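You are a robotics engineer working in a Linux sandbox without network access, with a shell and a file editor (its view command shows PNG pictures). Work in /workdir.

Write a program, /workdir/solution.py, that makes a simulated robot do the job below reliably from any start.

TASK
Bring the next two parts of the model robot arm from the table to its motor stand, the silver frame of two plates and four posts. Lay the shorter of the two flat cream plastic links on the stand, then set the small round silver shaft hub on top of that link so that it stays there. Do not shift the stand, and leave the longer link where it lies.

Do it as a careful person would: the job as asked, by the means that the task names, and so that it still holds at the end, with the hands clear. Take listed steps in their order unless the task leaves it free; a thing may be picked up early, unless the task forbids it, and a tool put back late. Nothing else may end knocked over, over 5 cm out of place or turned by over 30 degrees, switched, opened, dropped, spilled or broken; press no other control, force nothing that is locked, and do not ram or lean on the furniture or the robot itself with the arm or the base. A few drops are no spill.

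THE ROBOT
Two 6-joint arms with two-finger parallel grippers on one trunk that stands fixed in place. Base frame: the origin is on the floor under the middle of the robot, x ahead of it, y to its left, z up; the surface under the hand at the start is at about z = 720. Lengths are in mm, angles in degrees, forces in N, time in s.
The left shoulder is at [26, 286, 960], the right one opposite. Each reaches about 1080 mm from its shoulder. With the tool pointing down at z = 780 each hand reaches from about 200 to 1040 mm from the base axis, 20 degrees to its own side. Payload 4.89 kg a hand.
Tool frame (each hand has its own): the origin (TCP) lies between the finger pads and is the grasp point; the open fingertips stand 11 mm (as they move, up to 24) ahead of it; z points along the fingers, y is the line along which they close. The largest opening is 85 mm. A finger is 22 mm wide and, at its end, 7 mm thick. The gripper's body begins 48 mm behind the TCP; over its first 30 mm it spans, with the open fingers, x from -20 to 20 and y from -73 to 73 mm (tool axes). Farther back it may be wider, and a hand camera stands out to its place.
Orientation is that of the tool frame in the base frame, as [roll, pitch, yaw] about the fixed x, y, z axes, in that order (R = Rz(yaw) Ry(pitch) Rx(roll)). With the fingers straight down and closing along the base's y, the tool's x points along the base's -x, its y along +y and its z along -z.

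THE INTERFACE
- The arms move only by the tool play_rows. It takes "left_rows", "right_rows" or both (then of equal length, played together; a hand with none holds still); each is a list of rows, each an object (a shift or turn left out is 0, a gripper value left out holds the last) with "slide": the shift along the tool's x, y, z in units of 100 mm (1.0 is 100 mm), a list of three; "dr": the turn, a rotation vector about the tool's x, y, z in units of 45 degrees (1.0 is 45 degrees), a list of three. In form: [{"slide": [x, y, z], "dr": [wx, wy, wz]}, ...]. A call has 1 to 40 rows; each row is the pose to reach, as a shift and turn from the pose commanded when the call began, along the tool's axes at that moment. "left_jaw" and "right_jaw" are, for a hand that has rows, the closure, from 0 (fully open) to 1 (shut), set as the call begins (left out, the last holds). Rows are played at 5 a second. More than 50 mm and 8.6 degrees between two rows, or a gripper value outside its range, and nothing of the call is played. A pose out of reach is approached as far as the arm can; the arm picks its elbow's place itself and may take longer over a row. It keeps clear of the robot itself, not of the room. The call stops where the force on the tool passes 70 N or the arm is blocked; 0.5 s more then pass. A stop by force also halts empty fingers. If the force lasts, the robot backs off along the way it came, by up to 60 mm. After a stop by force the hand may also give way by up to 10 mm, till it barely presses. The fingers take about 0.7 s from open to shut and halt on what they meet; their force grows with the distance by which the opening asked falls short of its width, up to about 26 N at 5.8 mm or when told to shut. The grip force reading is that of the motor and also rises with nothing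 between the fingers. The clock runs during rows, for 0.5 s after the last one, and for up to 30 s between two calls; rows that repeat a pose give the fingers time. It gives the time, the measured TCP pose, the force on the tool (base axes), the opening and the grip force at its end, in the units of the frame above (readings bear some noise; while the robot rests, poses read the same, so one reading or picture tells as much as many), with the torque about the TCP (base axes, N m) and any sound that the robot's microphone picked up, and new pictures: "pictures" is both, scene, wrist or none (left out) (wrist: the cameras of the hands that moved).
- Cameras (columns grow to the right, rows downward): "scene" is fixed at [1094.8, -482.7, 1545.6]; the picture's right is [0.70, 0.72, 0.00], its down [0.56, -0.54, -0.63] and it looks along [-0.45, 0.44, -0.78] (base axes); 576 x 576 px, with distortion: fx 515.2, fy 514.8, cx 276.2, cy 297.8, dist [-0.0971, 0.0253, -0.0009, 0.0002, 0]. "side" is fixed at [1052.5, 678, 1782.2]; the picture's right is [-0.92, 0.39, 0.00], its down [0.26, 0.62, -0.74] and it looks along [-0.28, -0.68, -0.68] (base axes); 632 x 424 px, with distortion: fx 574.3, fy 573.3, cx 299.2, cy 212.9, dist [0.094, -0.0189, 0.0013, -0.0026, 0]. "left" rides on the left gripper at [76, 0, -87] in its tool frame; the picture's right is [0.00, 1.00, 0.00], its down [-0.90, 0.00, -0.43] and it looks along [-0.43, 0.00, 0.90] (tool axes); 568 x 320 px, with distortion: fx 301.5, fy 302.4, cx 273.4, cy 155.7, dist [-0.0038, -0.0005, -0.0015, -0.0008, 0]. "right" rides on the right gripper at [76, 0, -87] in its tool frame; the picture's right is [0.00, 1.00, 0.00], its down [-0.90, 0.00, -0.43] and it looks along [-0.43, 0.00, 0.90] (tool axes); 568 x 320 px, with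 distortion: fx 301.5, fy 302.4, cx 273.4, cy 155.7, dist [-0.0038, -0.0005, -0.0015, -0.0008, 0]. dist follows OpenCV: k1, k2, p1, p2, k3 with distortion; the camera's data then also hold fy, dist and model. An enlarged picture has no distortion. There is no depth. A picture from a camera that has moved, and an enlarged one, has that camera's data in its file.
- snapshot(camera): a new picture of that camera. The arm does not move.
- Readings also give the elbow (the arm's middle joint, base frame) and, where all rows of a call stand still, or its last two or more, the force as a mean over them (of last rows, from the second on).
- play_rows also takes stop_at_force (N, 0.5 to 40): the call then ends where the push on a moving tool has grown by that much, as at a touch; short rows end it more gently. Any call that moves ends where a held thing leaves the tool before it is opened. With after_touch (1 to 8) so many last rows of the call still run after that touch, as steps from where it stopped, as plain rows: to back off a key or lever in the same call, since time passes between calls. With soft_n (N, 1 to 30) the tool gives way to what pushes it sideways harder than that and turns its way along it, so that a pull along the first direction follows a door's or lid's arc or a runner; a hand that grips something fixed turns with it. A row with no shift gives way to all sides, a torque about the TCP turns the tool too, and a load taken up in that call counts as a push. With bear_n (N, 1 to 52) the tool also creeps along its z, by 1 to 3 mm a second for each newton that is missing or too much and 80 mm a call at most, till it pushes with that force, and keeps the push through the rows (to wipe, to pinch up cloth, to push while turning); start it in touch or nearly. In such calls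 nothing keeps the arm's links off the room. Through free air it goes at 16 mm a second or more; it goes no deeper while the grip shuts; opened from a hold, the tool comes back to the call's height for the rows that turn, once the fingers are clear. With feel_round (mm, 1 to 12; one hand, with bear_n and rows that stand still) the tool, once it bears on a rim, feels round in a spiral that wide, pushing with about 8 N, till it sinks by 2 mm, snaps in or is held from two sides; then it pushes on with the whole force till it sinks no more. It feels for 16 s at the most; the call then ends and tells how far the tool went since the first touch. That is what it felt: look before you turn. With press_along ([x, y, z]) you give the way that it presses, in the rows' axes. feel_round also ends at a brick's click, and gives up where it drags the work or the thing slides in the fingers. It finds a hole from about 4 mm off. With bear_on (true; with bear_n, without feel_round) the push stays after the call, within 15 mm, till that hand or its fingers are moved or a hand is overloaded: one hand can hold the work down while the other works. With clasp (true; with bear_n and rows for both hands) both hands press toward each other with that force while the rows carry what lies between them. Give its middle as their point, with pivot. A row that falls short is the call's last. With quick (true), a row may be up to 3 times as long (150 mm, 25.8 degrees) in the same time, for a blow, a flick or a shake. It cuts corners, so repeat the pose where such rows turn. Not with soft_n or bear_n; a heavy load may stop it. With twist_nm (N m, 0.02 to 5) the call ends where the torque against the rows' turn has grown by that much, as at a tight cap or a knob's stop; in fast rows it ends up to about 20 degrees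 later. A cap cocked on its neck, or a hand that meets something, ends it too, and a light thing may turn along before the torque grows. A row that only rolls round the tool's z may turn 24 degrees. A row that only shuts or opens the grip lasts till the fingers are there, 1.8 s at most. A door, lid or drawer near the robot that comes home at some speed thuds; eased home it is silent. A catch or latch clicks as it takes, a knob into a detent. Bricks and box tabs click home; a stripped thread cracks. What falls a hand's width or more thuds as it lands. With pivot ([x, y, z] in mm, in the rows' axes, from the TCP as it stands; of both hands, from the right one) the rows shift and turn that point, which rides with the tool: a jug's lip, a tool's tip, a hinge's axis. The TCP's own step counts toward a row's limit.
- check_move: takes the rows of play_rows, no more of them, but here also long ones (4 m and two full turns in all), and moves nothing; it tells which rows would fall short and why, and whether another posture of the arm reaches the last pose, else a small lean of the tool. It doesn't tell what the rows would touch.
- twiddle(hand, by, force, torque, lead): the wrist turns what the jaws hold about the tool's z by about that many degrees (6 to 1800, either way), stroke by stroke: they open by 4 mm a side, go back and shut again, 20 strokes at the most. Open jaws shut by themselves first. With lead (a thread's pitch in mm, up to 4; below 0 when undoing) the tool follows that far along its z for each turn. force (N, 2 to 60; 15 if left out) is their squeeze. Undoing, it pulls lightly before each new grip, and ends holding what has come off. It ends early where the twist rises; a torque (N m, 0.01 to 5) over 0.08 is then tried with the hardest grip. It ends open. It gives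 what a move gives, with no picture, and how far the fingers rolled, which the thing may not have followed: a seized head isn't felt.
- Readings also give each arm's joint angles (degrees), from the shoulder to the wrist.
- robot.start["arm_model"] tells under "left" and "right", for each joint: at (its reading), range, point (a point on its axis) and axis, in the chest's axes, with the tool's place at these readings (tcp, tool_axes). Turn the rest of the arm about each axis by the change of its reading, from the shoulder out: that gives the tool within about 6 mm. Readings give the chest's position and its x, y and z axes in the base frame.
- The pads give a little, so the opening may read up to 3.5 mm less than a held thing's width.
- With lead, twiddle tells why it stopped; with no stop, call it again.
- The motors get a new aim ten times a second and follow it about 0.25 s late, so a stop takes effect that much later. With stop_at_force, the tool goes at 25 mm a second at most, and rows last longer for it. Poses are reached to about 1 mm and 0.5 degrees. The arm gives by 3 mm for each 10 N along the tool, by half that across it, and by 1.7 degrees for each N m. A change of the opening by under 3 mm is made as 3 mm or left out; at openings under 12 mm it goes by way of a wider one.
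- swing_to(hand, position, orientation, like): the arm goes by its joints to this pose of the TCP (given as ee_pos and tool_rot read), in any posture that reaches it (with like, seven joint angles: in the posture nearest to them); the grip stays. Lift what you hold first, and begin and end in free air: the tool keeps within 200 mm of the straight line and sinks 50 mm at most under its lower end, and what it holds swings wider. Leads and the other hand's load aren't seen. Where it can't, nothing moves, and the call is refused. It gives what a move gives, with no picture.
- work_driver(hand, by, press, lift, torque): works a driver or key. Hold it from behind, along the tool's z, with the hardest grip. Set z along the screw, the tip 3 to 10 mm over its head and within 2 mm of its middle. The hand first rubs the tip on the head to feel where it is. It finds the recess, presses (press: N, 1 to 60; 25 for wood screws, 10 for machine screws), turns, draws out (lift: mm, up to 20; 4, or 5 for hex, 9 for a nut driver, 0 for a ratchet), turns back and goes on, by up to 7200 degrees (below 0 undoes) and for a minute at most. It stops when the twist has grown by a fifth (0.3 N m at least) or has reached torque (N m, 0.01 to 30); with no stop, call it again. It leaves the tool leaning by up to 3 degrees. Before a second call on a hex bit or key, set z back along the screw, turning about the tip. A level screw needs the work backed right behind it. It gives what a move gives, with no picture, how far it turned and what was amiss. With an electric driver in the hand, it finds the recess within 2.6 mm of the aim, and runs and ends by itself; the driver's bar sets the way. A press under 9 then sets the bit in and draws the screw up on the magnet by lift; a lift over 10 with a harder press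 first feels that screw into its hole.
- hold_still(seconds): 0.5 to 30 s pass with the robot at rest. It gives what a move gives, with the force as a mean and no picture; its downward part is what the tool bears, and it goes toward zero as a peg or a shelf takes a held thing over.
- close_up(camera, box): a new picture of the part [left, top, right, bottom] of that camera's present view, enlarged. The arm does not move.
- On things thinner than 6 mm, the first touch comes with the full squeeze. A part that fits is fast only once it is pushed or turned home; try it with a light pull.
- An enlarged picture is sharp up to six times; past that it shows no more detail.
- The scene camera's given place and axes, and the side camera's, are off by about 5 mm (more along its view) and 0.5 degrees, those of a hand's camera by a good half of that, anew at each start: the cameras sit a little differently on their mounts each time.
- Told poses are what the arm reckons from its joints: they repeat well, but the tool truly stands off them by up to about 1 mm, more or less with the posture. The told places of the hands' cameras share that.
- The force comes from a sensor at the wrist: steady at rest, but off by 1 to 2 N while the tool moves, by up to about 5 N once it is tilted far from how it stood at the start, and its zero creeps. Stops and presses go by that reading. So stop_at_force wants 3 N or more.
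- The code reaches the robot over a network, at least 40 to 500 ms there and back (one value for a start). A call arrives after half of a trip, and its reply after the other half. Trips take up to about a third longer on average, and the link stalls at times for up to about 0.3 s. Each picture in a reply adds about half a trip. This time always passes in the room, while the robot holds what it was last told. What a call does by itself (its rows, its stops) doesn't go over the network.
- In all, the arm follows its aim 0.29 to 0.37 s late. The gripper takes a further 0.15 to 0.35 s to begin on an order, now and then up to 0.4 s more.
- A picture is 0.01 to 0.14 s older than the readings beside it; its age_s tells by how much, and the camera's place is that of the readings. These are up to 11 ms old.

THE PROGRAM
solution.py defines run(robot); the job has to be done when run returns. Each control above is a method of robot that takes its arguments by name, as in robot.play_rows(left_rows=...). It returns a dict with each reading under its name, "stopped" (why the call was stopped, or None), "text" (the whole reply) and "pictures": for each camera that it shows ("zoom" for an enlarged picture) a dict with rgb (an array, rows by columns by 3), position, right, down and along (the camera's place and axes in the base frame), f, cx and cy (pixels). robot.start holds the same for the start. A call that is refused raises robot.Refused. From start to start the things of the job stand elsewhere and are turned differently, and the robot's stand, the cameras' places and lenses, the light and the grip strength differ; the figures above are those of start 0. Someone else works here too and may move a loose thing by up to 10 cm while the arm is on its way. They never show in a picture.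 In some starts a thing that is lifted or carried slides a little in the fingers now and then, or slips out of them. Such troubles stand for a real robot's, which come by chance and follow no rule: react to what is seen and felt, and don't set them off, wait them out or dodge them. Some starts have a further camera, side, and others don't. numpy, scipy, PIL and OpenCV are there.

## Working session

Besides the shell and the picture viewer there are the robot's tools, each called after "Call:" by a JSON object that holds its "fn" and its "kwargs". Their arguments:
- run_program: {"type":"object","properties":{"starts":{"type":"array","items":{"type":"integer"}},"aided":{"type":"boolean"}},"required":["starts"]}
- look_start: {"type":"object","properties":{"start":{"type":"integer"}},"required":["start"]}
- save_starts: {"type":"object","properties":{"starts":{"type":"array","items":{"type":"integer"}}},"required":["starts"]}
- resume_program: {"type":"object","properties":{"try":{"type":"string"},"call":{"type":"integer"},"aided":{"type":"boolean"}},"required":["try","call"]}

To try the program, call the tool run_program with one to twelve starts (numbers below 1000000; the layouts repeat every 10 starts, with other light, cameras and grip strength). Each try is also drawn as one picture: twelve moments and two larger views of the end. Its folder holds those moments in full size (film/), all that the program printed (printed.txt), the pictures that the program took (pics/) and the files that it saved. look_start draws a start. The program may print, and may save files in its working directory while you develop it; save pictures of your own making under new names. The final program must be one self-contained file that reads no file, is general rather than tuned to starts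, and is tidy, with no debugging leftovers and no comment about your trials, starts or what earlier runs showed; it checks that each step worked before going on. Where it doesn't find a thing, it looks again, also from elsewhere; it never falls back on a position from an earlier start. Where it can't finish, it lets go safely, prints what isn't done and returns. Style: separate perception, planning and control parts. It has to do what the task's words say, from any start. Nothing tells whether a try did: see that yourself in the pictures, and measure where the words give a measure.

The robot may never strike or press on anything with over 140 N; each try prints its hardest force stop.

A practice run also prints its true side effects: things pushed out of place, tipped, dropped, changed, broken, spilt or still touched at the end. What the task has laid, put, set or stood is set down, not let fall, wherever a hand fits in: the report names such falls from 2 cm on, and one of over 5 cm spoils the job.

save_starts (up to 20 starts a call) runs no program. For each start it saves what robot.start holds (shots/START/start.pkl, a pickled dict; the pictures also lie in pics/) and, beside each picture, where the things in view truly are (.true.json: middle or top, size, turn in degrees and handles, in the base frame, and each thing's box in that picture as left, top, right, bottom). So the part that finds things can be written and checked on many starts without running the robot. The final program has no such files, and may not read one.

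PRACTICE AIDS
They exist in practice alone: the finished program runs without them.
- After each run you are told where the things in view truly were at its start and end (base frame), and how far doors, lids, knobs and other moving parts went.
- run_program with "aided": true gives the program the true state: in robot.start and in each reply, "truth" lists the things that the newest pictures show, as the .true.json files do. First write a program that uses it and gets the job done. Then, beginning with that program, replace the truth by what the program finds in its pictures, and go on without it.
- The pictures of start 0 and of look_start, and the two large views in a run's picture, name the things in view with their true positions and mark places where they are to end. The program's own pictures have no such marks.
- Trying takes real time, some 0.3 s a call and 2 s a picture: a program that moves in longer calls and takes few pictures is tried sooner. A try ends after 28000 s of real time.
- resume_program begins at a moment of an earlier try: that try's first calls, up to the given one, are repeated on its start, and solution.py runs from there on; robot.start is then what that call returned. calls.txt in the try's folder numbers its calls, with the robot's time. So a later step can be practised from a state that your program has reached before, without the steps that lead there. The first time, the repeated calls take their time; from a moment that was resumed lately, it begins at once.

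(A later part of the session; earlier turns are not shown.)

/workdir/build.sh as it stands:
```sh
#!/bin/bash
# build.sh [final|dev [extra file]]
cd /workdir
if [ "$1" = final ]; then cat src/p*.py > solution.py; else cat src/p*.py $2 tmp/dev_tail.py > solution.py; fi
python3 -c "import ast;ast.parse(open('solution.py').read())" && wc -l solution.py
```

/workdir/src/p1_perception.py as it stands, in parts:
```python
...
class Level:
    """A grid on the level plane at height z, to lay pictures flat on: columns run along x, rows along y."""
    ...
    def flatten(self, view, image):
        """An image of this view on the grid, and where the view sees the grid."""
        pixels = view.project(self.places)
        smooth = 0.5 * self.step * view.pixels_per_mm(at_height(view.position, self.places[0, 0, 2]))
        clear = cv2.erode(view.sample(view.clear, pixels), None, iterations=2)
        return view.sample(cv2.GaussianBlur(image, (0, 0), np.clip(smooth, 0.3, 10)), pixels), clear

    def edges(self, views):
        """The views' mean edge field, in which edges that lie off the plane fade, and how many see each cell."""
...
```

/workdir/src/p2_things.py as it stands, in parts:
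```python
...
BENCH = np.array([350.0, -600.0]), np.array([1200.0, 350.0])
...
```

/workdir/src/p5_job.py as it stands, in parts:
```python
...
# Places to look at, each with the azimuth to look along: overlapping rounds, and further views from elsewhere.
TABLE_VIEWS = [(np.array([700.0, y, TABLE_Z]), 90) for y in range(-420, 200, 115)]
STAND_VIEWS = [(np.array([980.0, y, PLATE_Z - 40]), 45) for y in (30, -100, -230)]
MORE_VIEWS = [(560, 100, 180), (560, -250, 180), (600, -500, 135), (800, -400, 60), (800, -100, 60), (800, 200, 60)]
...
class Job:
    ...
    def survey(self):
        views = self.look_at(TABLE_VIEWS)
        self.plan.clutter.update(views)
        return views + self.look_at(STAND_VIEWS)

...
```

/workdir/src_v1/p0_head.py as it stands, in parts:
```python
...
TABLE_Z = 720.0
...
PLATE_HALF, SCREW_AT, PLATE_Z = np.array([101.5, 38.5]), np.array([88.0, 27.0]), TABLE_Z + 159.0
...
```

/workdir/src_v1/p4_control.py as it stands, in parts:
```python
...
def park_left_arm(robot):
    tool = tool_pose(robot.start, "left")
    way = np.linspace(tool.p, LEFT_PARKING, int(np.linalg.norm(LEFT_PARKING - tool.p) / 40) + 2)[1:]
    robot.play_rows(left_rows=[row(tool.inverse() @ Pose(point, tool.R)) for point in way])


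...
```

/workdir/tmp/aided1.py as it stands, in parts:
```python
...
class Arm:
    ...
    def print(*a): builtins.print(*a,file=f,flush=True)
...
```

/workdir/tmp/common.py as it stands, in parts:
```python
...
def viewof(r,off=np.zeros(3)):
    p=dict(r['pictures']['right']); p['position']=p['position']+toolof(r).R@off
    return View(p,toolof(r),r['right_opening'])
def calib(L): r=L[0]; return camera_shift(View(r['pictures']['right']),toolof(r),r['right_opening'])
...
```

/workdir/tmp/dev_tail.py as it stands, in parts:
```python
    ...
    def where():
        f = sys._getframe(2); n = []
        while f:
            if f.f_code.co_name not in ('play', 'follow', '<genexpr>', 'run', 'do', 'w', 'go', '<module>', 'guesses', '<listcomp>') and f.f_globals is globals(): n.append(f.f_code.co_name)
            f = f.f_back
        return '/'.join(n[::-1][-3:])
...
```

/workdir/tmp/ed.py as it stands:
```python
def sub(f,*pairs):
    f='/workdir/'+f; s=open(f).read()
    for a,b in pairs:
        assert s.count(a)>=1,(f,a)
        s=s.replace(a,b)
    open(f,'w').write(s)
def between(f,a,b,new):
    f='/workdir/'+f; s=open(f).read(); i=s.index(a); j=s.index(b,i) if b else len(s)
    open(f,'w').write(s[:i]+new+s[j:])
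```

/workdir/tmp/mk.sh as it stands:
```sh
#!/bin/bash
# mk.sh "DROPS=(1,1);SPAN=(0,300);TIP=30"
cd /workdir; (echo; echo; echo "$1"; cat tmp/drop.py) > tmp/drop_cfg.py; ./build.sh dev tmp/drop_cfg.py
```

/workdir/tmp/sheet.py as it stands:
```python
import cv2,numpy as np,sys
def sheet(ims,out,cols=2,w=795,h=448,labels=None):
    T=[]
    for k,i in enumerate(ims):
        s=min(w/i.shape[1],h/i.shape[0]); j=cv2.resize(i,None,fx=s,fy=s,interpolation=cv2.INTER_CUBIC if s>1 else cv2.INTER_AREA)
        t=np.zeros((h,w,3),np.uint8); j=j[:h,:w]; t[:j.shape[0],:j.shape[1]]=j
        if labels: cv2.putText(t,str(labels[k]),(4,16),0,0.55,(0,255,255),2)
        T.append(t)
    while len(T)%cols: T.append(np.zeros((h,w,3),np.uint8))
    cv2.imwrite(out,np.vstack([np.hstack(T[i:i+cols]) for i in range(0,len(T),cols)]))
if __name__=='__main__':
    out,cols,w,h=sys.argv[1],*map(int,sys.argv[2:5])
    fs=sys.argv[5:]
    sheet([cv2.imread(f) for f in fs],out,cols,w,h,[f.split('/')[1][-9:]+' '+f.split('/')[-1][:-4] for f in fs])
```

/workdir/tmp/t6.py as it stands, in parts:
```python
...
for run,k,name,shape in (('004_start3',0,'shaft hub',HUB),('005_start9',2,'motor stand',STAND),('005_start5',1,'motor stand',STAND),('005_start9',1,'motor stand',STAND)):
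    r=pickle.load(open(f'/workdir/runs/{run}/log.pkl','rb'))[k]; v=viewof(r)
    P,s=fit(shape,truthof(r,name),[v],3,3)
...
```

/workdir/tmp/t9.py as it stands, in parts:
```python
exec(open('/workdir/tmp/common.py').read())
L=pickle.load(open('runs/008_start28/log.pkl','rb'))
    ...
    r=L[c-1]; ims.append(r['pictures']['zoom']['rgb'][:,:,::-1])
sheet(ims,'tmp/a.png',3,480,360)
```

```bash
cd /workdir && cat > tmp/tr.sh <<'E'
#!/bin/bash
# tr.sh RUN [from-call] [to-call] : key lines of a trace
awk -v a=${2:-0} -v b=${3:-99999} '{ if ($1 ~ /^[0-9]+$/) c=$1; if (c<a||c>b) next;
 if ($0 ~ /snapshot|close_up|    delivery|look_at\/move|examine\/move|track motor|TRUE motor/ && $0 !~ /stopped/) next;
 if ($0 ~ /TRUE/) { t=$0; next } ; if (t!="") { print t; t="" } ; print }' /workdir/runs/$1/trace.txt | sed -E 's/stopped in row [0-9]+ \(right hand\): the force on the tool changed.*/TOUCH/; s/stopped in row [0-9]+ \(right hand\): the held thing left.*/LEFT/; s/ \([0-9.]+s\)//; s/  +/ /g; s/short link/link/g; s/shaft hub/hub/g; s/\.0([],])/\1/g; s/ Fz [-0-9.]+//; s/bring\///' | cut -c1-200
E
chmod +x tmp/tr.sh; tmp/tr.sh 009_start28 0 260
```

```text
1 2.9 test/park_left_arm [ 528.2 -285.3 1042.1] 180 -0 0 w 85.1 corner 1031.2 
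 TRUE hub [517, -12, 726] 30.0 0 [720, 732]
 sightings link z720 [ 624.4 -209.7 720. ] y52 t0.0 s0.76 w0.66
 sightings hub z720 [516.7 -12.7 720. ] y-7 t0.0 s0.68 w0.62; [ 858.7 -102.8 720. ] y-9 t0.0 s0.53 w0.42; [ 650.8 -176.5 720. ] y-2 t0.0 s0.50 w0.33
 sightings motor stand z879 [ 996.2 -146.7 879. ] y82 t0.0 s0.82 w0.74
 sightings link z879 
 recognise link [ 624.1 -210. 720. ] y52 t0.0 s0.77 w0.72
 grasp deliver w38 az232 lean35 cant-0 sink4.1
26 39.8 pick/move [ 625.4 -208. 821. ] 232 35 -0 w 58.0 corner 798.7 
27 42.7 pick/feel [ 625.6 -208.2 771.7] 232 35 -0 w 58.0 corner 749.4 
 track link [ 623.5 -208.7 720. ] y52 t0.0 s0.84 w0.81
29 45.5 pick/feel [ 625.6 -207.1 742.5] 232 35 -0 w 58.3 corner 720.2 TOUCH
30 46.4 pick/move [ 624.4 -207.4 745.5] 232 35 -0 w 58.3 corner 723.2 
31 48.6 pick/grip [ 624.4 -207. 745.6] 232 35 0 w 38.8 corner 720.5 
 TRUE link [623, -209, 729] 51.0 0 [720, 737]
32 49.7 pick/rise/move [ 624.5 -206.8 770.5] 232 35 0 w 38.8 corner 745.4 
 TRUE link [623, -209, 754] 51.0 0 [745, 762]
 check_load True [ 622.6 -208.4 744.8] y51 t0.7
34 55.8 test/patched [ 624.2 -206.4 845.5] 65 35 0 w 38.8 corner 820.4 
 TRUE link [626, -204, 829] -115.0 0 [820, 837]
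35 57.0 patched/move [ 624.8 -207.5 845.4] 65 31 -8 w 38.8 corner 820.4 
 TRUE link [627, -208, 829] -116.0 9 [813, 844]
36 59.3 test/patched [ 624.8 -207.6 844.3] 65 31 -8 w 46.7 corner 820.2 
 TRUE link [603, -149, 728] 175.0 0 [720, 737]
37 61.0 test/patched [ 624.8 -207.6 844.3] 65 31 -8 w 46.7 corner 820.2 
40 62.5 recover/rise/move [ 624.7 -207.5 874.2] 65 31 -8 w 46.7 corner 850.1 
 recover RECOVERED from drop
 sightings link z879 
 landings [ 610. -148. 728.]; [ 546. -144. 728.]; [646. -92. 864.]; [ 674. -152. 728.]
 recognise link [ 602.4 -150. 720. ] y175 t0.0 s0.81 w0.78
 grasp deliver w44 az169 lean35 cant0 sink4.1
65 98.4 pick/move [ 640.2 -153.4 819.4] 169 35 0 w 64.4 corner 798.4 
66 101.3 pick/feel [ 639.9 -153.8 771.5] 169 35 0 w 64.4 corner 750.5 
 track link [ 602.5 -149. 720. ] y175 t0.0 s0.81 w0.76
68 104.2 pick/feel [ 640.1 -152.6 741.3] 169 35 -0 w 64.4 corner 720.3 TOUCH
69 105.1 pick/move [ 640.1 -152.8 744.1] 169 35 0 w 64.4 corner 723.1 
70 107.5 pick/grip [ 640.2 -152.9 744.5] 169 34 0 w 43.5 corner 719.9 
 TRUE link [603, -149, 729] 175.0 0 [720, 737]
71 108.6 pick/rise/move [ 640.3 -152.6 769.6] 169 35 0 w 44.1 corner 745.1 
 TRUE link [606, -151, 729] 175.0 1 [720, 738]
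 check_load True [ 605.2 -146. 744. ] y175 t9.3
73 109.4 test/patched [ 640.1 -153.1 779.1] 169 35 0 w 0.0 corner 752.8 LEFT
 TRUE link [606, -151, 728] 175.0 0 [720, 737]
74 110.7 test/patched [ 640.1 -153.1 779.1] 169 35 0 w 0.0 corner 752.8 
75 112.0 recover/rise/move [ 640.2 -152.7 809. ] 169 35 0 w 0.0 corner 782.7 
 recover RECOVERED from the part slipped out of the fingers
 sightings link z879 
 landings [ 610. -148. 728.]; [ 674. -140. 728.]; [642. -84. 864.]; [994. 212. 728.]
 recognise link [ 605.7 -151.8 720. ] y175 t0.0 s0.77 w0.75
 grasp deliver w44 az175 lean35 cant0 sink4.1
100 150.3 pick/move [ 643.8 -154.5 820. ] 175 35 -0 w 64.4 corner 799.0 
101 153.2 pick/feel [ 643. -155.7 771. ] 175 35 -0 w 64.4 corner 750.0 
 track link [ 605.4 -150.3 720. ] y175 t0.0 s0.80 w0.75
103 155.9 pick/feel [ 643.8 -153.5 740.9] 175 35 0 w 64.4 corner 719.9 TOUCH
104 156.8 pick/move [ 642.5 -153.7 744.8] 175 35 0 w 64.4 corner 723.8 
105 159.1 pick/grip [ 642.6 -153.5 745.1] 175 35 0 w 44.1 corner 720.6 
 TRUE link [606, -150, 729] 175.0 0 [720, 737]
106 160.2 pick/rise/move [ 642.3 -153.5 769.7] 175 35 0 w 44.1 corner 745.2 
 TRUE link [606, -150, 753] 175.0 0 [745, 762]
 check_load True [ 604.9 -150.1 744.8] y175 t0.8
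108 167.3 patched/deliver/move [ 969.3 -205.5 921.7] 65 35 0 w 44.1 corner 897.2 
 TRUE link [985, -171, 905] 66.0 0 [897, 914]
 check_load True [ 984.9 -171.4 896.8] y66 t1.4
110 168.6 deliver/set_down/move [ 982.7 -176. 915.4] 65 34 0 w 44.1 corner 890.9 
 TRUE link [998, -142, 899] 65.0 0 [890, 908]
111 171.2 deliver/set_down/feel [ 982.8 -175.7 904. ] 65 34 0 w 44.1 corner 879.5 TOUCH
 TRUE link [999, -142, 888] 65.0 0 [879, 896]
112 172.7 deliver/set_down/release [ 982.7 -175.7 903.9] 65 35 -0 w 60.8 corner 882.1 
 TRUE link [998, -142, 887] 65.0 0 [879, 896]
113 174.0 set_down/rise/move [ 982.6 -175.8 939. ] 65 35 -0 w 60.8 corner 917.2 
 sightings link z879 [ 997.8 -142.4 879. ] y65 t0.0 s0.72 w0.65
 recognise link [ 997.9 -142.6 879. ] y65 t0.0 s0.72 w0.67
 sightings hub z896 
 sightings hub z888 
 sightings hub z879 
 recognise hub [516.8 -13.3 720. ] y-8 t0.0 s0.60 w0.58
 grasp deliver w20 az60 lean25 cant0 sink3.6
124 190.1 pick/move [516.7 -13.9 822.2] 60 25 -0 w 40.1 corner 796.9 
125 193.0 pick/feel [516.5 -14.4 772.6] 60 25 -0 w 40.1 corner 747.3 
 track hub [516. -13.1 720. ] y-3 t0.0 s0.64 w0.54
127 195.8 pick/feel [515.4 -14.5 745. ] 60 25 -0 w 40.1 corner 719.7 TOUCH
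128 196.7 pick/move [515.6 -14.8 746.9] 60 25 0 w 40.1 corner 721.6 
129 198.4 pick/grip [515.2 -13.8 746.7] 60 25 0 w 19.2 corner 719.9 
 TRUE hub [516, -12, 726] 30.0 0 [720, 732]
130 199.6 pick/rise/move [515.2 -14.3 771.1] 60 25 0 w 19.2 corner 744.3 
 TRUE hub [516, -12, 751] 30.0 0 [745, 757]
 check_load True [515.5 -13.1 744.4] y-3 t0.1
132 201.4 test/patched [614. -47.4 845.7] 50 25 0 w 19.2 corner 818.9 
 TRUE hub [616, -46, 825] 20.0 0 [819, 831]
133 202.5 patched/move [613.7 -47. 845.5] 50 18 -2 w 19.2 corner 818.8 
 TRUE hub [614, -48, 825] 20.0 8 [817, 833]
134 204.7 test/patched [613.8 -46.9 845.2] 50 18 -2 w 27.6 corner 819.0 thud
 TRUE hub [633, -34, 726] -112.0 180 [720, 732]
135 206.4 test/patched [613.8 -46.9 845.2] 50 18 -2 w 27.6 corner 819.0 
138 207.9 recover/rise/move [614.1 -47. 875.1] 50 18 -2 w 27.6 corner 848.9 
 recover RECOVERED from drop
 track link [ 997.7 -142.4 879. ] y65 t0.0 s0.71 w0.66
 sightings hub z896 
 sightings hub z888 
 sightings hub z879 
 landings [638. -36. 728.]; [522. -16. 728.]; [546. -20. 768.]; [ 746. -112. 896.]
 recognise hub [633.2 -35.2 731.4] y7 t178.2 s0.65 w0.62
 grasp put aside w20 az110 lean0 cant-0 sink7.8
163 242.9 pick/move [634.1 -34.4 819.2] 110 0 0 w 34.0 corner 795.7 
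164 245.9 pick/feel [633.4 -34.8 773.5] 110 0 -0 w 33.6 corner 750.0 
 track hub [633.6 -34.7 731.4] y8 t178.2 s0.70 w0.66
166 248.8 pick/feel [633.3 -34.8 743.5] 110 -0 0 w 33.6 corner 720.0 TOUCH
167 249.7 pick/move [633.4 -34.9 744.6] 110 0 -0 w 34.0 corner 721.1 
168 251.2 pick/grip [633.4 -34.9 744.6] 110 0 -0 w 19.6 corner 720.1 
 TRUE hub [634, -34, 726] -112.0 179 [720, 732]
169 252.4 pick/rise/move [633.7 -34.8 769.2] 110 0 -0 w 19.6 corner 744.7 
 TRUE hub [634, -34, 751] -112.0 179 [745, 757]
 check_load True [634.1 -35. 756. ] y8 t178.2
171 258.4 put_aside/move [ 669.8 -179.6 771.1] 35 55 -0 w 19.2 corner 748.0 
 TRUE hub [679, -173, 764] 161.0 125 [749, 778]
172 259.6 put_aside/set_down/move [ 670.1 -179.4 750. ] 35 55 0 w 19.2 corner 726.9 
 TRUE hub [680, -173, 743] 161.0 125 [728, 757]
173 261.7 put_aside/set_down/feel [ 670. -179.6 742.8] 35 55 -0 w 19.2 corner 719.7 TOUCH
 TRUE hub [679, -173, 736] 161.0 125 [721, 750]
174 263.2 put_aside/set_down/release [ 670. -179.6 742.8] 35 55 -0 w 35.1 corner 720.4 
 TRUE hub [684, -170, 726] -178.0 180 [720, 732]
175 264.5 set_down/rise/move [ 669.8 -179.5 778. ] 35 55 -0 w 35.1 corner 755.6 
 recognise hub [ 683.4 -171. 732.3] y5 t178.0 s0.66 w0.64
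 grasp put aside w20 az30 lean0 cant0 sink7.8
180 274.2 pick/move [ 684.1 -171. 819.9] 30 -0 0 w 34.4 corner 796.5 
181 277.2 pick/feel [ 683.3 -171.3 775.1] 30 -0 0 w 34.4 corner 751.7 
 track hub [ 682. -171.1 732.3] y13 t178.0 s0.52 w0.35
183 280.1 pick/feel [ 682.4 -171.2 743.4] 30 -0 0 w 34.4 corner 720.0 TOUCH
184 281.0 pick/move [ 682.6 -171.4 744.5] 30 0 0 w 34.4 corner 721.1 
185 282.5 pick/grip [ 682.2 -170.3 744.5] 30 0 -0 w 19.6 corner 720.0 
 TRUE hub [684, -170, 726] -178.0 179 [720, 732]
186 283.6 pick/rise/move [ 682.4 -170.7 769.8] 30 0 -0 w 19.6 corner 745.3 
 TRUE hub [684, -170, 752] -178.0 179 [745, 758]
 check_load True [ 682.5 -171.1 757.6] y13 t178.0
188 287.1 put_aside/move [ 669.7 -178.3 769.3] 30 55 0 w 19.6 corner 746.2 
 TRUE hub [683, -170, 760] 167.0 125 [746, 774]
189 288.0 put_aside/set_down/move [ 670. -178.4 750.4] 30 55 0 w 19.6 corner 727.3 
 TRUE hub [684, -170, 741] 167.0 125 [727, 755]
190 290.1 put_aside/set_down/feel [ 670.1 -178.3 742.9] 30 55 -0 w 19.6 corner 719.8 TOUCH
 TRUE hub [684, -170, 733] 168.0 125 [719, 748]
191 291.6 put_aside/set_down/release [ 670.1 -178.3 742.9] 30 55 -0 w 35.1 corner 720.5 
 TRUE hub [690, -166, 726] 173.0 180 [720, 732]
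192 292.9 set_down/rise/move [ 669.9 -178.1 777.7] 30 55 -0 w 35.1 corner 755.3 
 recognise hub [ 689.6 -167.4 731.9] y-6 t175.8 s0.68 w0.66
 grasp put aside w20 az30 lean25 cant0 sink7.9
197 302.6 pick/move [ 688.4 -168.6 822.8] 30 25 0 w 34.4 corner 796.9 
198 305.5 pick/feel [ 687.5 -168.8 776.2] 30 25 0 w 34.4 corner 750.3 
 track hub [ 689.3 -166.8 731.9] y-7 t175.8 s0.77 w0.73
200 308.4 pick/feel [ 687.1 -168.1 745.7] 30 25 0 w 34.4 corner 719.8 TOUCH
201 309.4 pick/move [ 686.8 -168.4 746.8] 30 25 0 w 34.4 corner 720.9 
202 311.1 pick/grip [ 686.9 -168.5 746.7] 30 25 0 w 19.2 corner 719.9 
203 312.2 pick/rise/move [ 686.5 -168.1 771.6] 30 25 0 w 19.2 corner 744.8 
 TRUE hub [690, -166, 751] 173.0 180 [745, 757]
 check_load True [ 689.5 -166.7 756.8] y-7 t175.8
205 319.5 put_aside/move [ 668.6 -163.9 773.3] 150 -35 0 w 19.2 corner 746.9 
 TRUE hub [683, -172, 760] -87.0 120 [745, 774]
206 320.6 put_aside/set_down/move [ 668.3 -163. 752.7] 150 -35 -0 w 19.2 corner 726.4 
 TRUE hub [683, -171, 739] -87.0 119 [724, 754]
207 322.4 put_aside/set_down/feel [ 668.6 -163.1 746.4] 150 -35 0 w 19.2 corner 720.0 TOUCH
 TRUE hub [683, -171, 733] -87.0 120 [718, 748]
208 324.0 put_aside/set_down/release [ 668.6 -163.1 746.4] 150 -35 0 w 35.1 corner 721.0 
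 TRUE hub [689, -174, 726] -61.0 180 [720, 732]
209 325.3 set_down/rise/move [ 668.5 -163.3 781.1] 150 -35 0 w 35.1 corner 755.7 
 recognise hub [ 689.2 -173.4 731.8] y-68 t177.2 s0.65 w0.62
 grasp put aside w20 az180 lean0 cant-0 sink7.8
214 339.2 pick/move [ 689.9 -174.1 819.4] 180 0 0 w 34.0 corner 795.9 
215 342.1 pick/feel [ 688.6 -173.2 774.5] 180 0 0 w 34.0 corner 751.0 
 track hub [ 690.3 -173.1 731.8] y-75 t177.2 s0.47 w0.15
217 345.0 pick/feel [ 690.7 -172.8 743.3] 180 0 0 w 34.0 corner 719.8 TOUCH
218 345.9 pick/move [ 690.8 -174. 744.2] 180 -0 -0 w 34.0 corner 720.7 
219 347.6 pick/grip [ 690.7 -173.5 744.6] 180 -1 0 w 19.2 corner 720.1 
 TRUE hub [689, -173, 726] -61.0 180 [720, 732]
220 348.8 pick/rise/move [ 690.5 -173.4 769.6] 180 -1 0 w 19.2 corner 745.1 
 TRUE hub [689, -173, 751] -57.0 180 [745, 757]
 check_load True [ 689.2 -172.7 756.8] y-75 t177.2
222 356.4 put_aside/move [ 668.9 -178.4 768.6] 30 55 0 w 19.2 corner 745.5 
 TRUE hub [683, -170, 760] 142.0 125 [745, 774]
223 357.3 put_aside/set_down/move [ 668.5 -178.3 749. ] 30 55 0 w 19.2 corner 726.0 
 TRUE hub [683, -170, 740] 142.0 124 [726, 755]
224 359.2 put_aside/set_down/feel [ 668.6 -178.5 743. ] 30 55 -0 w 19.2 corner 719.9 TOUCH
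 TRUE hub [683, -170, 734] 142.0 124 [719, 749]
225 360.7 put_aside/set_down/release [ 668.6 -178.5 743. ] 30 55 -0 w 35.1 corner 720.6 
 TRUE hub [693, -161, 728] 132.0 140 [715, 740]
226 362.1 set_down/rise/move [ 668.7 -178.6 777.6] 30 55 -0 w 35.1 corner 755.2 
 recognise hub [ 694.9 -158.9 732.6] y139 t137.5 s0.60 w0.48
 grasp put aside w20 az59 lean55 cant-0 sink9.3
231 372.6 pick/move [ 684.9 -174.8 818.4] 60 55 -0 w 34.0 corner 796.0 
232 375.3 pick/feel [ 685.8 -175.4 774.4] 59 55 -0 w 34.0 corner 751.9 
 track hub [ 694.9 -158. 732.6] y139 t137.5 s0.59 w0.43
234 378.4 pick/feel [ 685.6 -174.5 742.3] 60 55 0 w 34.0 corner 719.8 TOUCH
235 379.3 pick/move [ 684.9 -174.2 743.2] 59 55 0 w 34.0 corner 720.8 
236 380.8 pick/grip [ 684.8 -174.2 743.3] 59 55 0 w 19.6 corner 720.3 
 TRUE hub [693, -161, 728] 134.0 140 [716, 740]
237 381.9 pick/rise/move [ 684.8 -174.2 767.8] 59 55 0 w 19.6 corner 744.8 
 TRUE hub [693, -161, 753] 134.0 140 [740, 765]
 check_load True [ 694.8 -157.5 757.1] y139 t137.5
239 389.0 put_aside/move [ 670.2 -163.2 777.3] 149 -35 0 w 19.6 corner 751.0 
 TRUE hub [684, -171, 762] -110.0 51 [749, 776]
240 390.1 put_aside/set_down/move [ 668.9 -163.7 756. ] 149 -35 0 w 19.6 corner 729.7 
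 TRUE hub [683, -172, 741] -110.0 51 [727, 754]
241 392.3 put_aside/set_down/feel [ 670.3 -163.4 746.6] 149 -35 -0 w 19.6 corner 720.2 TOUCH
 TRUE hub [684, -171, 731] -110.0 51 [718, 745]
242 393.9 put_aside/set_down/release [ 670.2 -163.4 746.6] 149 -35 -0 w 35.5 corner 721.2 
 TRUE hub [675, -165, 726] -110.0 0 [720, 732]
243 395.4 set_down/rise/move [ 669.7 -163.6 781.6] 149 -35 -0 w 35.5 corner 756.2 
 recognise hub [ 675.6 -164.6 720. ] y9 t0.0 s0.64 w0.62
 grasp deliver w20 az170 lean25 cant-0 sink3.6
248 410.4 pick/move [ 676.9 -164.1 822.9] 170 25 -0 w 40.1 corner 797.6 
249 413.5 pick/feel [ 677.2 -164.5 772.9] 170 25 -0 w 40.1 corner 747.6 
 track hub [ 675.1 -163.7 720. ] y4 t0.0 s0.64 w0.57
251 416.3 pick/feel [ 676.2 -164. 745.2] 170 25 -0 w 40.1 corner 719.9 TOUCH
252 417.2 pick/move [ 676.2 -163.8 746.9] 170 25 -0 w 40.1 corner 721.6 
253 418.9 pick/grip [ 676.2 -163.8 746.9] 170 25 -0 w 19.2 corner 720.1 
 TRUE hub [676, -164, 726] -110.0 0 [720, 732]
254 420.1 pick/rise/move [ 676.1 -163.9 771.6] 170 25 -0 w 19.2 corner 744.8 
 TRUE hub [676, -164, 751] -110.0 0 [745, 757]
 check_load True [ 675.3 -163.3 744.7] y4 t0.0
256 424.9 test/patched [ 676. -163.7 845. ] 50 25 -0 w 19.2 corner 818.2 
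 TRUE hub [677, -163, 822] 131.0 0 [816, 829]
257 426.7 patched/move [ 676.9 -163.8 845.4] 50 -5 -5 w 19.2 corner 820.6 
 TRUE hub [671, -174, 824] 132.0 30 [813, 835]
258 429.0 test/patched [ 676.9 -163.9 845.3] 50 -5 -5 w 27.2 corner 820.9 thud
 TRUE hub [635, -205, 728] 125.0 140 [716, 739]
259 430.7 test/patched [ 676.9 -163.9 845.3] 50 -5 -5 w 27.2 corner 820.9 
```

```bash
cd /workdir && tmp/tr.sh 009_start28 260 310 | grep -v "recover"; echo; tmp/tr.sh 009_start30 30 400 | grep -E "TRUE|recog|grasp|track hub|landings|TOUCH|recover R" | awk '!/TRUE/{print p; print} {p=""} /TRUE/{p=$0}' | grep -v '^$' | cut -c1-130 | head -120
```

```text
 track link [ 997.9 -142.4 879. ] y65 t0.0 s0.72 w0.65
 sightings hub z896 
 sightings hub z888 
 sightings hub z879 
 landings [522. -16. 728.]; [546. -20. 768.]; [818. 60. 896.]; [842. 76. 760.]
 recognise hub None
 recognise hub None
 recognise hub None
 recognise hub None
 sightings hub z720 [ 633.4 -207.5 720. ] y0 t0.0 s0.53 w0.48
 recognise hub [ 631.9 -208.7 732.1] y-18 t140.0 s0.63 w0.47
 grasp put aside w20 az44 lean-35 cant0 sink9.1
303 503.0 pick/move [ 639.4 -201.9 821.4] 44 -35 -0 w 34.0 corner 795.9 
304 505.7 pick/feel [ 639.4 -202. 776.5] 44 -35 -0 w 34.0 corner 751.0 
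 track hub None
 recognise hub [ 631.9 -208.5 732.7] y-40 t138.0 s0.64 w0.57
 grasp put aside w20 az44 lean-35 cant0 sink9.2

 TRUE link [702, -119, 728] 61.0 0 [720, 737]
 recover RECOVERED from drop
 landings [722. -84. 728.]; [ 694. -164. 728.]; [ 782. -148. 872.]
 recognise link None
 recognise link [ 701.6 -118.5 720. ] y61 t0.0 s0.73 w0.67
 grasp deliver w38 az241 lean35 cant-0 sink4.1
72 109.0 pick/feel [ 703.4 -117.6 758.2] 242 35 0 w 58.3 corner 735.9 TOUCH
 recover RECOVERED from something is in the way of the fingers at the link
 recognise link [ 700.2 -119.5 720. ] y61 t0.0 s0.61 w0.57
 grasp put aside w32 az150 lean0 cant-0 sink3.6
81 128.1 pick/feel [ 685.1 -149. 750. ] 150 0 0 w 46.4 corner 728.2 TOUCH
 TRUE link [701, -75, 740] 76.0 1 [731, 749]
88 138.3 put_aside/set_down/feel [ 693.2 -105.9 752.2] 165 -0 -0 w 31.9 corner 728.5 TOUCH
 TRUE link [702, -74, 728] 76.0 0 [720, 737]
 recognise link [700.1 -74.3 720. ] y76 t0.0 s0.64 w0.60
 grasp deliver w38 az70 lean35 cant0 sink4.1
98 158.6 pick/feel [698.8 -81.7 753.4] 70 35 0 w 58.3 corner 731.1 TOUCH
 recover RECOVERED from something is in the way of the fingers at the link
 recognise link [701. -73.6 720. ] y76 t0.0 s0.61 w0.49
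 grasp deliver w44 az256 lean35 cant-0 sink4.1
107 180.7 pick/feel [ 694.1 -101.7 755.6] 256 35 -0 w 64.0 corner 734.5 TOUCH
 recover RECOVERED from something is in the way of the fingers at the link
 recognise link [700.3 -74.4 720. ] y76 t0.0 s0.71 w0.68
 grasp deliver w32 az76 lean35 cant0 sink4.1
 TRUE link [709, -37, 728] 96.0 0 [720, 737]
 recover RECOVERED from the part slipped out of the fingers
 landings [710. -60. 728.]; [706. 4. 728.]; [ 790. -100. 888.]; [ 706. -140. 896.]
 recognise link [708.8 -36.1 720. ] y97 t0.0 s0.70 w0.61
 grasp deliver w38 az103 lean35 cant0 sink4.1
 TRUE link [999, -141, 901] 61.0 1 [892, 910]
159 260.5 deliver/set_down/feel [ 994.8 -147.9 903.6] 65 35 0 w 38.1 corner 878.4 TOUCH
 TRUE link [999, -142, 887] 61.0 0 [879, 896]
 recognise link [ 998.9 -140.8 879. ] y61 t0.0 s0.56 w0.51
 recognise hub [622.3 30.2 720. ] y-3 t0.0 s0.37 w0.27
 grasp deliver w20 az240 lean25 cant-0 sink3.6
 track hub [622.4 28.2 720. ] y-3 t0.0 s0.66 w0.54
 TRUE hub [669, -9, 726] -147.0 0 [720, 732]
 recover RECOVERED from drop
 landings [670. -12. 728.]; [622. 28. 728.]; [678. -40. 840.]; [682. 44. 880.]
 recognise hub [669.1 -8.5 720. ] y1 t0.0 s0.36 w0.30
 grasp deliver w20 az160 lean25 cant-0 sink3.6
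 track hub [667.8 -10.2 720. ] y5 t0.0 s0.64 w0.51
 TRUE hub [672, 2, 726] -176.0 180 [720, 732]
 recover RECOVERED from drop
 recognise hub None
 landings [674. 0. 728.]; [622. 28. 728.]; [682. -32. 832.]; [778. -92. 904.]
 recognise hub [672.4 2.9 730.1] y9 t173.2 s0.55 w0.40
 grasp put aside w20 az80 lean0 cant0 sink8.1
 track hub [671.6 1.6 730.1] y6 t173.2 s0.63 w0.54
257 413.9 pick/feel [671.8 1.4 741.9] 80 -1 -0 w 34.3 corner 718.5 TOUCH
 TRUE hub [687, -76, 741] 132.0 125 [728, 754]
264 425.5 put_aside/set_down/feel [673.8 -84.4 741.2] 35 55 -0 w 19.1 corner 718.2 TOUCH
 TRUE hub [693, -71, 726] 136.0 180 [720, 732]
 recognise hub [693.1 -70. 730.5] y-46 t176.5 s0.60 w0.51
 grasp put aside w20 az130 lean0 cant-0 sink7.9
 track hub [692.7 -71.9 730.5] y-49 t176.5 s0.66 w0.65
274 445.7 pick/feel [692.6 -71.7 741.6] 130 0 0 w 34.1 corner 718.1 TOUCH
 TRUE hub [688, -75, 740] 159.0 124 [728, 753]
281 456.5 put_aside/set_down/feel [699.9 -83.8 741.9] 145 55 0 w 19.1 corner 718.8 TOUCH
 TRUE hub [684, -73, 726] 157.0 180 [720, 732]
 recognise hub [682.6 -73.3 730.2] y-4 t174.4 s0.59 w0.50
 grasp put aside w20 az160 lean25 cant-0 sink8.0
 track hub [683.2 -74. 730.2] y6 t174.4 s0.81 w0.77
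291 477.2 pick/feel [686.3 -75.4 744. ] 160 25 0 w 34.3 corner 718.1 TOUCH
 TRUE hub [689, -73, 742] 93.0 119 [730, 754]
298 490.2 put_aside/set_down/feel [685.2 -57.1 744.8] 100 -35 -0 w 19.6 corner 718.4 TOUCH
 TRUE hub [691, -81, 726] 72.0 180 [720, 732]
 recognise hub [690.2 -80.4 730.8] y-31 t172.1 s0.52 w0.48
 grasp put aside w20 az150 lean0 cant-0 sink8.2
 track hub [691. -82.2 730.8] y-32 t172.1 s0.59 w0.48
308 513.5 pick/feel [690.2 -82.3 741.8] 150 0 0 w 34.1 corner 718.3 TOUCH
 TRUE hub [689, -73, 742] 66.0 125 [729, 755]
315 523.1 put_aside/set_down/feel [701.4 -81.4 749.5] 150 55 0 w 19.1 corner 726.4 TOUCH
 TRUE hub [680, -68, 726] 73.0 180 [720, 732]
 recognise hub [678.4 -67.5 729.9] y-38 t172.0 s0.54 w0.47
 grasp put aside w20 az330 lean-35 cant0 sink8.2
 track hub None
 recover RECOVERED from the hub is no longer where it was
 recognise hub [678.1 -67.9 731.1] y-37 t173.9 s0.60 w0.50
 grasp put aside w20 az170 lean25 cant-0 sink8.1
 track hub [678.8 -68.4 731.1] y-37 t173.9 s0.79 w0.73
333 571.8 pick/feel [681.3 -68.7 744.2] 170 25 0 w 33.7 corner 718.3 TOUCH
 TRUE hub [688, -75, 741] 1.0 121 [728, 753]
340 584.4 put_aside/set_down/feel [686.3 -58.9 744.9] 95 -35 0 w 19.1 corner 718.5 TOUCH
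 TRUE hub [690, -85, 726] -18.0 180 [720, 732]
 recognise hub [689. -84.4 730.6] y103 t172.2 s0.56 w0.45
 grasp put aside w20 az160 lean25 cant-0 sink8.2
 track hub [689. -85.5 730.6] y108 t172.2 s0.78 w0.70
350 606.5 pick/feel [691.8 -86. 744.4] 160 25 -0 w 34.1 corner 718.5 TOUCH
 TRUE hub [687, -74, 742] -74.0 119 [730, 754]
357 618.9 put_aside/set_down/feel [683.7 -58.6 744.9] 101 -35 0 w 19.6 corner 718.5 TOUCH
 TRUE hub [684, -71, 730] -165.0 90 [718, 742]
 recognise hub None
 landings [686. -68. 728.]; [622. 28. 728.]; [ 810. -116. 728.]; [690. -44. 848.]
 recognise hub [682.8 -64.1 727.7] y37 t92.1 s0.54 w0.42
 grasp put aside w20 az102 lean25 cant-0 sink9.7
 track hub None
 recover RECOVERED from the hub is no longer where it was
```

```bash
cd /workdir && python3 - <<'E'
import sys; sys.path.insert(0,'tmp')
from ed import *
sub('src/p5_job.py',("[(np.array([700.0, y, TABLE_Z]), 90) for y in range(-420, 200, 115)]","[([(620, 780)[k % 2], -440 + 80 * k, TABLE_Z], 90) for k in range(9)]"),
("[(np.array([980.0, y, PLATE_Z - 40]), 45) for y in (30, -100, -230)]","[([980, y, PLATE_Z - 40], 45) for y in (30, -100, -230)]"))
E
cat > tmp/surv.py <<'E'


def test(robot):
    job = Job(robot); park_left_arm(robot); job.survey()
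E
./build.sh dev tmp/surv.py
```

```text
1373 solution.py
```

Call:
{"fn": "run_program", "kwargs": {"starts": [28,33,35], "aided": true}}

```text
start 28: the program ran to its end; ended at 30 s after 25 calls; force stops 0; side effects: none; picture: runs/010_start28/film.png
truly, at the start (base frame, mm): short link middle [624.0, -209.0, 728.0], turned 52.0 degrees; motor stand middle [997.0, -146.0, 799.0], turned -98.0 degrees; shaft hub middle [517.0, -12.0, 726.0], turned 30.0 degrees; long link middle [600.0, -421.0, 728.0], turned -90.0 degrees; power supply plug middle [775.0, 98.0, 757.0], turned -90.0 degrees; left outlet box switch middle [776.0, 162.0, 750.0], turned to 10.0 degrees (shut -10.0, open 10.0); printed wheel middle [772.0, -252.0, 760.0], turned to 0.0 degrees (shut 0.0, open 360.0); power supply cord middle [749.0, 53.0, 735.0]; test probe middle [754.0, -360.0, 726.0], turned -90.0 degrees; motor test rig middle [772.0, -180.0, 751.0], turned -90.0 degrees; speed knob middle [759.0, -118.0, 752.0], turned to 0.0 degrees (shut 0.0, open 270.0); direction switch middle [789.0, -125.0, 756.0], turned to -0.0 degrees (shut -25.0, open 25.0); motor return lead middle [798.0, -16.0, 726.0]; USB plug middle [848.0, -198.0, 752.0], turned -96.0 degrees
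truly, at the end (base frame, mm): short link middle [624.0, -209.0, 728.0], turned 52.0 degrees; motor stand middle [997.0, -146.0, 799.0], turned -98.0 degrees; shaft hub middle [517.0, -12.0, 726.0], turned 30.0 degrees; wire connector middle [980.0, -230.0, 881.0], turned -102.0 degrees; red supply wire middle [975.0, -271.0, 770.0]; meter dial middle [940.0, -346.0, 755.0], turned to 0.0 degrees (shut 0.0, open 270.0); USB plug middle [848.0, -198.0, 752.0], turned -96.0 degrees; multimeter middle [958.0, -345.0, 741.0], turned -86.0 degrees; vial cap middle [1036.0, -388.0, 757.0], turned -90.0 degrees; USB cable middle [862.0, -329.0, 735.0]; printed wheel middle [772.0, -252.0, 760.0], turned to 0.0 degrees (shut 0.0, open 360.0); looped jumper middle [933.0, -143.0, 749.0], turned -96.0 degrees; link wire middle [882.0, -154.0, 731.0], turned -96.0 degrees; looped jumper middle [932.0, -110.0, 747.0], turned -96.0 degrees; flux vial middle [1036.0, -388.0, 739.0], turned -90.0 degrees; link wire middle [877.0, -149.0, 731.0], turned -96.0 degrees
truly, parts that move: left outlet box switch turns from -10 (shut) to 10 (open) degrees: 10 at the start, 10 to 10 on the way, 10 at the end; printed wheel turns from 0 (shut) to 360 (open) degrees: 0 at the start, 0 to 0 on the way, 0 at the end; speed knob turns from 0 (shut) to 270 (open) degrees: 0 at the start, 0 to 0 on the way, 0 at the end; direction switch turns from -25 (shut) to 25 (open) degrees: -0 at the start, -0 to -0 on the way, -0 at the end; meter dial turns from 0 (shut) to 270 (open) degrees: 0 at the start, 0 to 0 on the way, 0 at the end; space bar slides from 0 (shut) to 2 (open) mm: -0 at the start, -0 to -0 on the way, -0 at the end; test button slides from 0 (shut) to 2 (open) mm: -0 at the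 start, -0 to -0 on the way, -0 at the end; voltage trimmer turns from 0 (shut) to 240 (open) degrees: 120 at the start, 120 to 120 on the way, 120 at the end

start 33: the program ran to its end; ended at 29 s after 25 calls; force stops 0; side effects: none; picture: runs/010_start33/film.png
truly, at the start (base frame, mm): short link middle [457.0, -64.0, 728.0], turned 107.0 degrees; motor stand middle [947.0, -146.0, 799.0], turned -98.0 degrees; shaft hub middle [459.0, 134.0, 726.0], turned 92.0 degrees; printed wheel middle [722.0, -252.0, 760.0], turned to 0.0 degrees (shut 0.0, open 360.0); wire connector middle [930.0, -230.0, 881.0], turned -102.0 degrees; test probe middle [704.0, -360.0, 726.0], turned -90.0 degrees; motor test rig middle [722.0, -180.0, 751.0], turned -90.0 degrees; USB plug middle [798.0, -198.0, 752.0], turned -96.0 degrees; direction switch middle [739.0, -125.0, 756.0], turned to -0.0 degrees (shut -25.0, open 25.0); speed knob middle [709.0, -118.0, 752.0], turned to 0.0 degrees (shut 0.0, open 270.0); long link middle [550.0, -421.0, 728.0], turned -90.0 degrees; USB cable middle [812.0, -329.0, 735.0]; power supply plug middle [725.0, 98.0, 757.0], turned -90.0 degrees; left outlet box switch middle [726.0, 162.0, 750.0], turned to 10.0 degrees (shut -10.0, open 10.0); black meter lead middle [790.0, -160.0, 732.0]; meter dial middle [890.0, -346.0, 755.0], turned to 0.0 degrees (shut 0.0, open 270.0)
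truly, at the end (base frame, mm): short link middle [457.0, -64.0, 728.0], turned 107.0 degrees; motor stand middle [947.0, -146.0, 799.0], turned -98.0 degrees; shaft hub middle [459.0, 134.0, 726.0], turned 92.0 degrees; wire connector middle [930.0, -230.0, 881.0], turned -102.0 degrees; red supply wire middle [925.0, -271.0, 770.0]; meter dial middle [890.0, -346.0, 755.0], turned to 0.0 degrees (shut 0.0, open 270.0); vial cap middle [986.0, -388.0, 757.0], turned -90.0 degrees; multimeter middle [908.0, -345.0, 741.0], turned -86.0 degrees; USB plug middle [798.0, -198.0, 752.0], turned -96.0 degrees; looped jumper middle [883.0, -143.0, 749.0], turned -96.0 degrees; flux vial middle [986.0, -388.0, 739.0], turned -90.0 degrees; USB cable middle [812.0, -329.0, 735.0]; tweezers leg middle [996.0, -370.0, 723.0], turned to -0.0 degrees (shut 0.0, open 4.0); steel tweezers middle [1001.0, -374.0, 723.0], turned 10.0 degrees; looped jumper middle [882.0, -110.0, 747.0], turned -96.0 degrees; printed wheel middle [722.0, -252.0, 760.0], turned to 0.0 degrees (shut 0.0, open 360.0)
truly, parts that move: printed wheel turns from 0 (shut) to 360 (open) degrees: 0 at the start, 0 to 0 on the way, 0 at the end; direction switch turns from -25 (shut) to 25 (open) degrees: -0 at the start, -0 to -0 on the way, -0 at the end; speed knob turns from 0 (shut) to 270 (open) degrees: 0 at the start, 0 to 0 on the way, 0 at the end; left outlet box switch turns from -10 (shut) to 10 (open) degrees: 10 at the start, 10 to 10 on the way, 10 at the end; meter dial turns from 0 (shut) to 270 (open) degrees: 0 at the start, 0 to 0 on the way, 0 at the end; space bar slides from 0 (shut) to 2 (open) mm: -0 at the start, -0 to -0 on the way, -0 at the end; test button slides from 0 (shut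) to 2 (open) mm: -0 at the start, -0 to -0 on the way, -0 at the end; voltage trimmer turns from 0 (shut) to 240 (open) degrees: 120 at the start, 120 to 120 on the way, 120 at the end

start 35: the program ran to its end; ended at 30 s after 25 calls; force stops 0; side effects: none; picture: runs/010_start35/film.png
truly, at the start (base frame, mm): short link middle [601.0, -144.0, 728.0], turned -127.0 degrees; motor stand middle [1047.0, -146.0, 799.0], turned -98.0 degrees; shaft hub middle [707.0, -13.0, 726.0], turned -149.0 degrees; long link middle [650.0, -421.0, 728.0], turned -90.0 degrees; left outlet box switch middle [826.0, 162.0, 750.0], turned to 10.0 degrees (shut -10.0, open 10.0); printed wheel middle [822.0, -252.0, 760.0], turned to 0.0 degrees (shut 0.0, open 360.0); power supply plug middle [825.0, 98.0, 757.0], turned -90.0 degrees; power supply cord middle [799.0, 53.0, 735.0]; speed knob middle [809.0, -118.0, 752.0], turned to 0.0 degrees (shut 0.0, open 270.0); motor test rig middle [822.0, -180.0, 751.0], turned -90.0 degrees; test probe middle [804.0, -360.0, 726.0], turned -90.0 degrees; direction switch middle [839.0, -125.0, 756.0], turned to -0.0 degrees (shut -25.0, open 25.0); USB plug middle [898.0, -198.0, 752.0], turned -96.0 degrees; black meter lead middle [890.0, -160.0, 732.0]; USB cable middle [912.0, -329.0, 735.0]
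truly, at the end (base frame, mm): short link middle [601.0, -144.0, 728.0], turned -127.0 degrees; motor stand middle [1047.0, -146.0, 799.0], turned -98.0 degrees; shaft hub middle [707.0, -13.0, 726.0], turned -149.0 degrees; wire connector middle [1030.0, -230.0, 881.0], turned -102.0 degrees; red supply wire middle [1025.0, -271.0, 770.0]; meter dial middle [990.0, -346.0, 755.0], turned to 0.0 degrees (shut 0.0, open 270.0); USB plug middle [898.0, -198.0, 752.0], turned -96.0 degrees; printed wheel middle [822.0, -252.0, 760.0], turned to 0.0 degrees (shut 0.0, open 360.0); USB cable middle [912.0, -329.0, 735.0]; multimeter middle [1008.0, -345.0, 741.0], turned -86.0 degrees; looped jumper middle [983.0, -143.0, 749.0], turned -96.0 degrees; direction switch middle [839.0, -125.0, 756.0], turned to -0.0 degrees (shut -25.0, open 25.0); link wire middle [932.0, -154.0, 731.0], turned -96.0 degrees; black meter lead middle [890.0, -160.0, 732.0]; link wire middle [927.0, -149.0, 731.0], turned -96.0 degrees; vial cap middle [1086.0, -388.0, 757.0], turned -90.0 degrees
truly, parts that move: left outlet box switch turns from -10 (shut) to 10 (open) degrees: 10 at the start, 10 to 10 on the way, 10 at the end; printed wheel turns from 0 (shut) to 360 (open) degrees: 0 at the start, 0 to 0 on the way, 0 at the end; speed knob turns from 0 (shut) to 270 (open) degrees: 0 at the start, 0 to 0 on the way, 0 at the end; direction switch turns from -25 (shut) to 25 (open) degrees: -0 at the start, -0 to -0 on the way, -0 at the end; meter dial turns from 0 (shut) to 270 (open) degrees: 0 at the start, 0 to 0 on the way, 0 at the end; space bar slides from 0 (shut) to 2 (open) mm: -0 at the start, -0 to -0 on the way, -0 at the end; test button slides from 0 (shut) to 2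 (open) mm: -0 at the start, -0 to -0 on the way, -0 at the end; voltage trimmer turns from 0 (shut) to 240 (open) degrees: 120 at the start, 120 to 120 on the way, 120 at the end
```

```bash
cd /workdir && cat > tmp/t10.py <<'E'
exec(open('/workdir/tmp/common.py').read())
ims=[]
for run in ('010_start28','010_start33','010_start35'):
    L=pickle.load(open(f'runs/{run}/log.pkl','rb'))
    R=[r for r in L if 'right' in r['pictures']]
    off=np.median([c for c in (calib([r]) for r in R[:5]) if c is not None],0)
    V=[viewof(r,off) for r in R]
    t=time.time()
    hs=np.arange(0,80,5.); S=[]
    for h in hs:
        lv=Level(BENCH,TABLE_Z+h,2.5); f,n=lv.edges(V)
        a=np.linalg.norm(f,axis=2)*n/(n+1)
        S.append(cv2.GaussianBlur((a**3).astype(np.float32),(0,0),1.5)**(1/3))
        if h==0:
            fl=[lv.flatten(v,v.rgb) for v in V]; n0=n
            rgb=sum(i*c[...,None] for i,c in fl)/np.maximum(n,1)[...,None]
    S=np.array(S); best=S.max(0); H=hs[S.argmax(0)]
    H=np.where(best>0.36,H,-1)
    print(time.time()-t)
    col=cv2.applyColorMap((H*3.2).clip(0,255).astype(np.uint8),cv2.COLORMAP_JET); col[H<0]=0; col[n0<2]=90
    ims+= [rgb[:,:,::-1].astype(np.uint8),col,(np.repeat(best[...,None],3,2)*400).clip(0,255).astype(np.uint8)]
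sheet([i[::-1] for i in ims],'tmp/a.png',3,450,500)
E
python3 tmp/t10.py
```

```text
2.9791245460510254
2.238325357437134
2.2715513706207275
```

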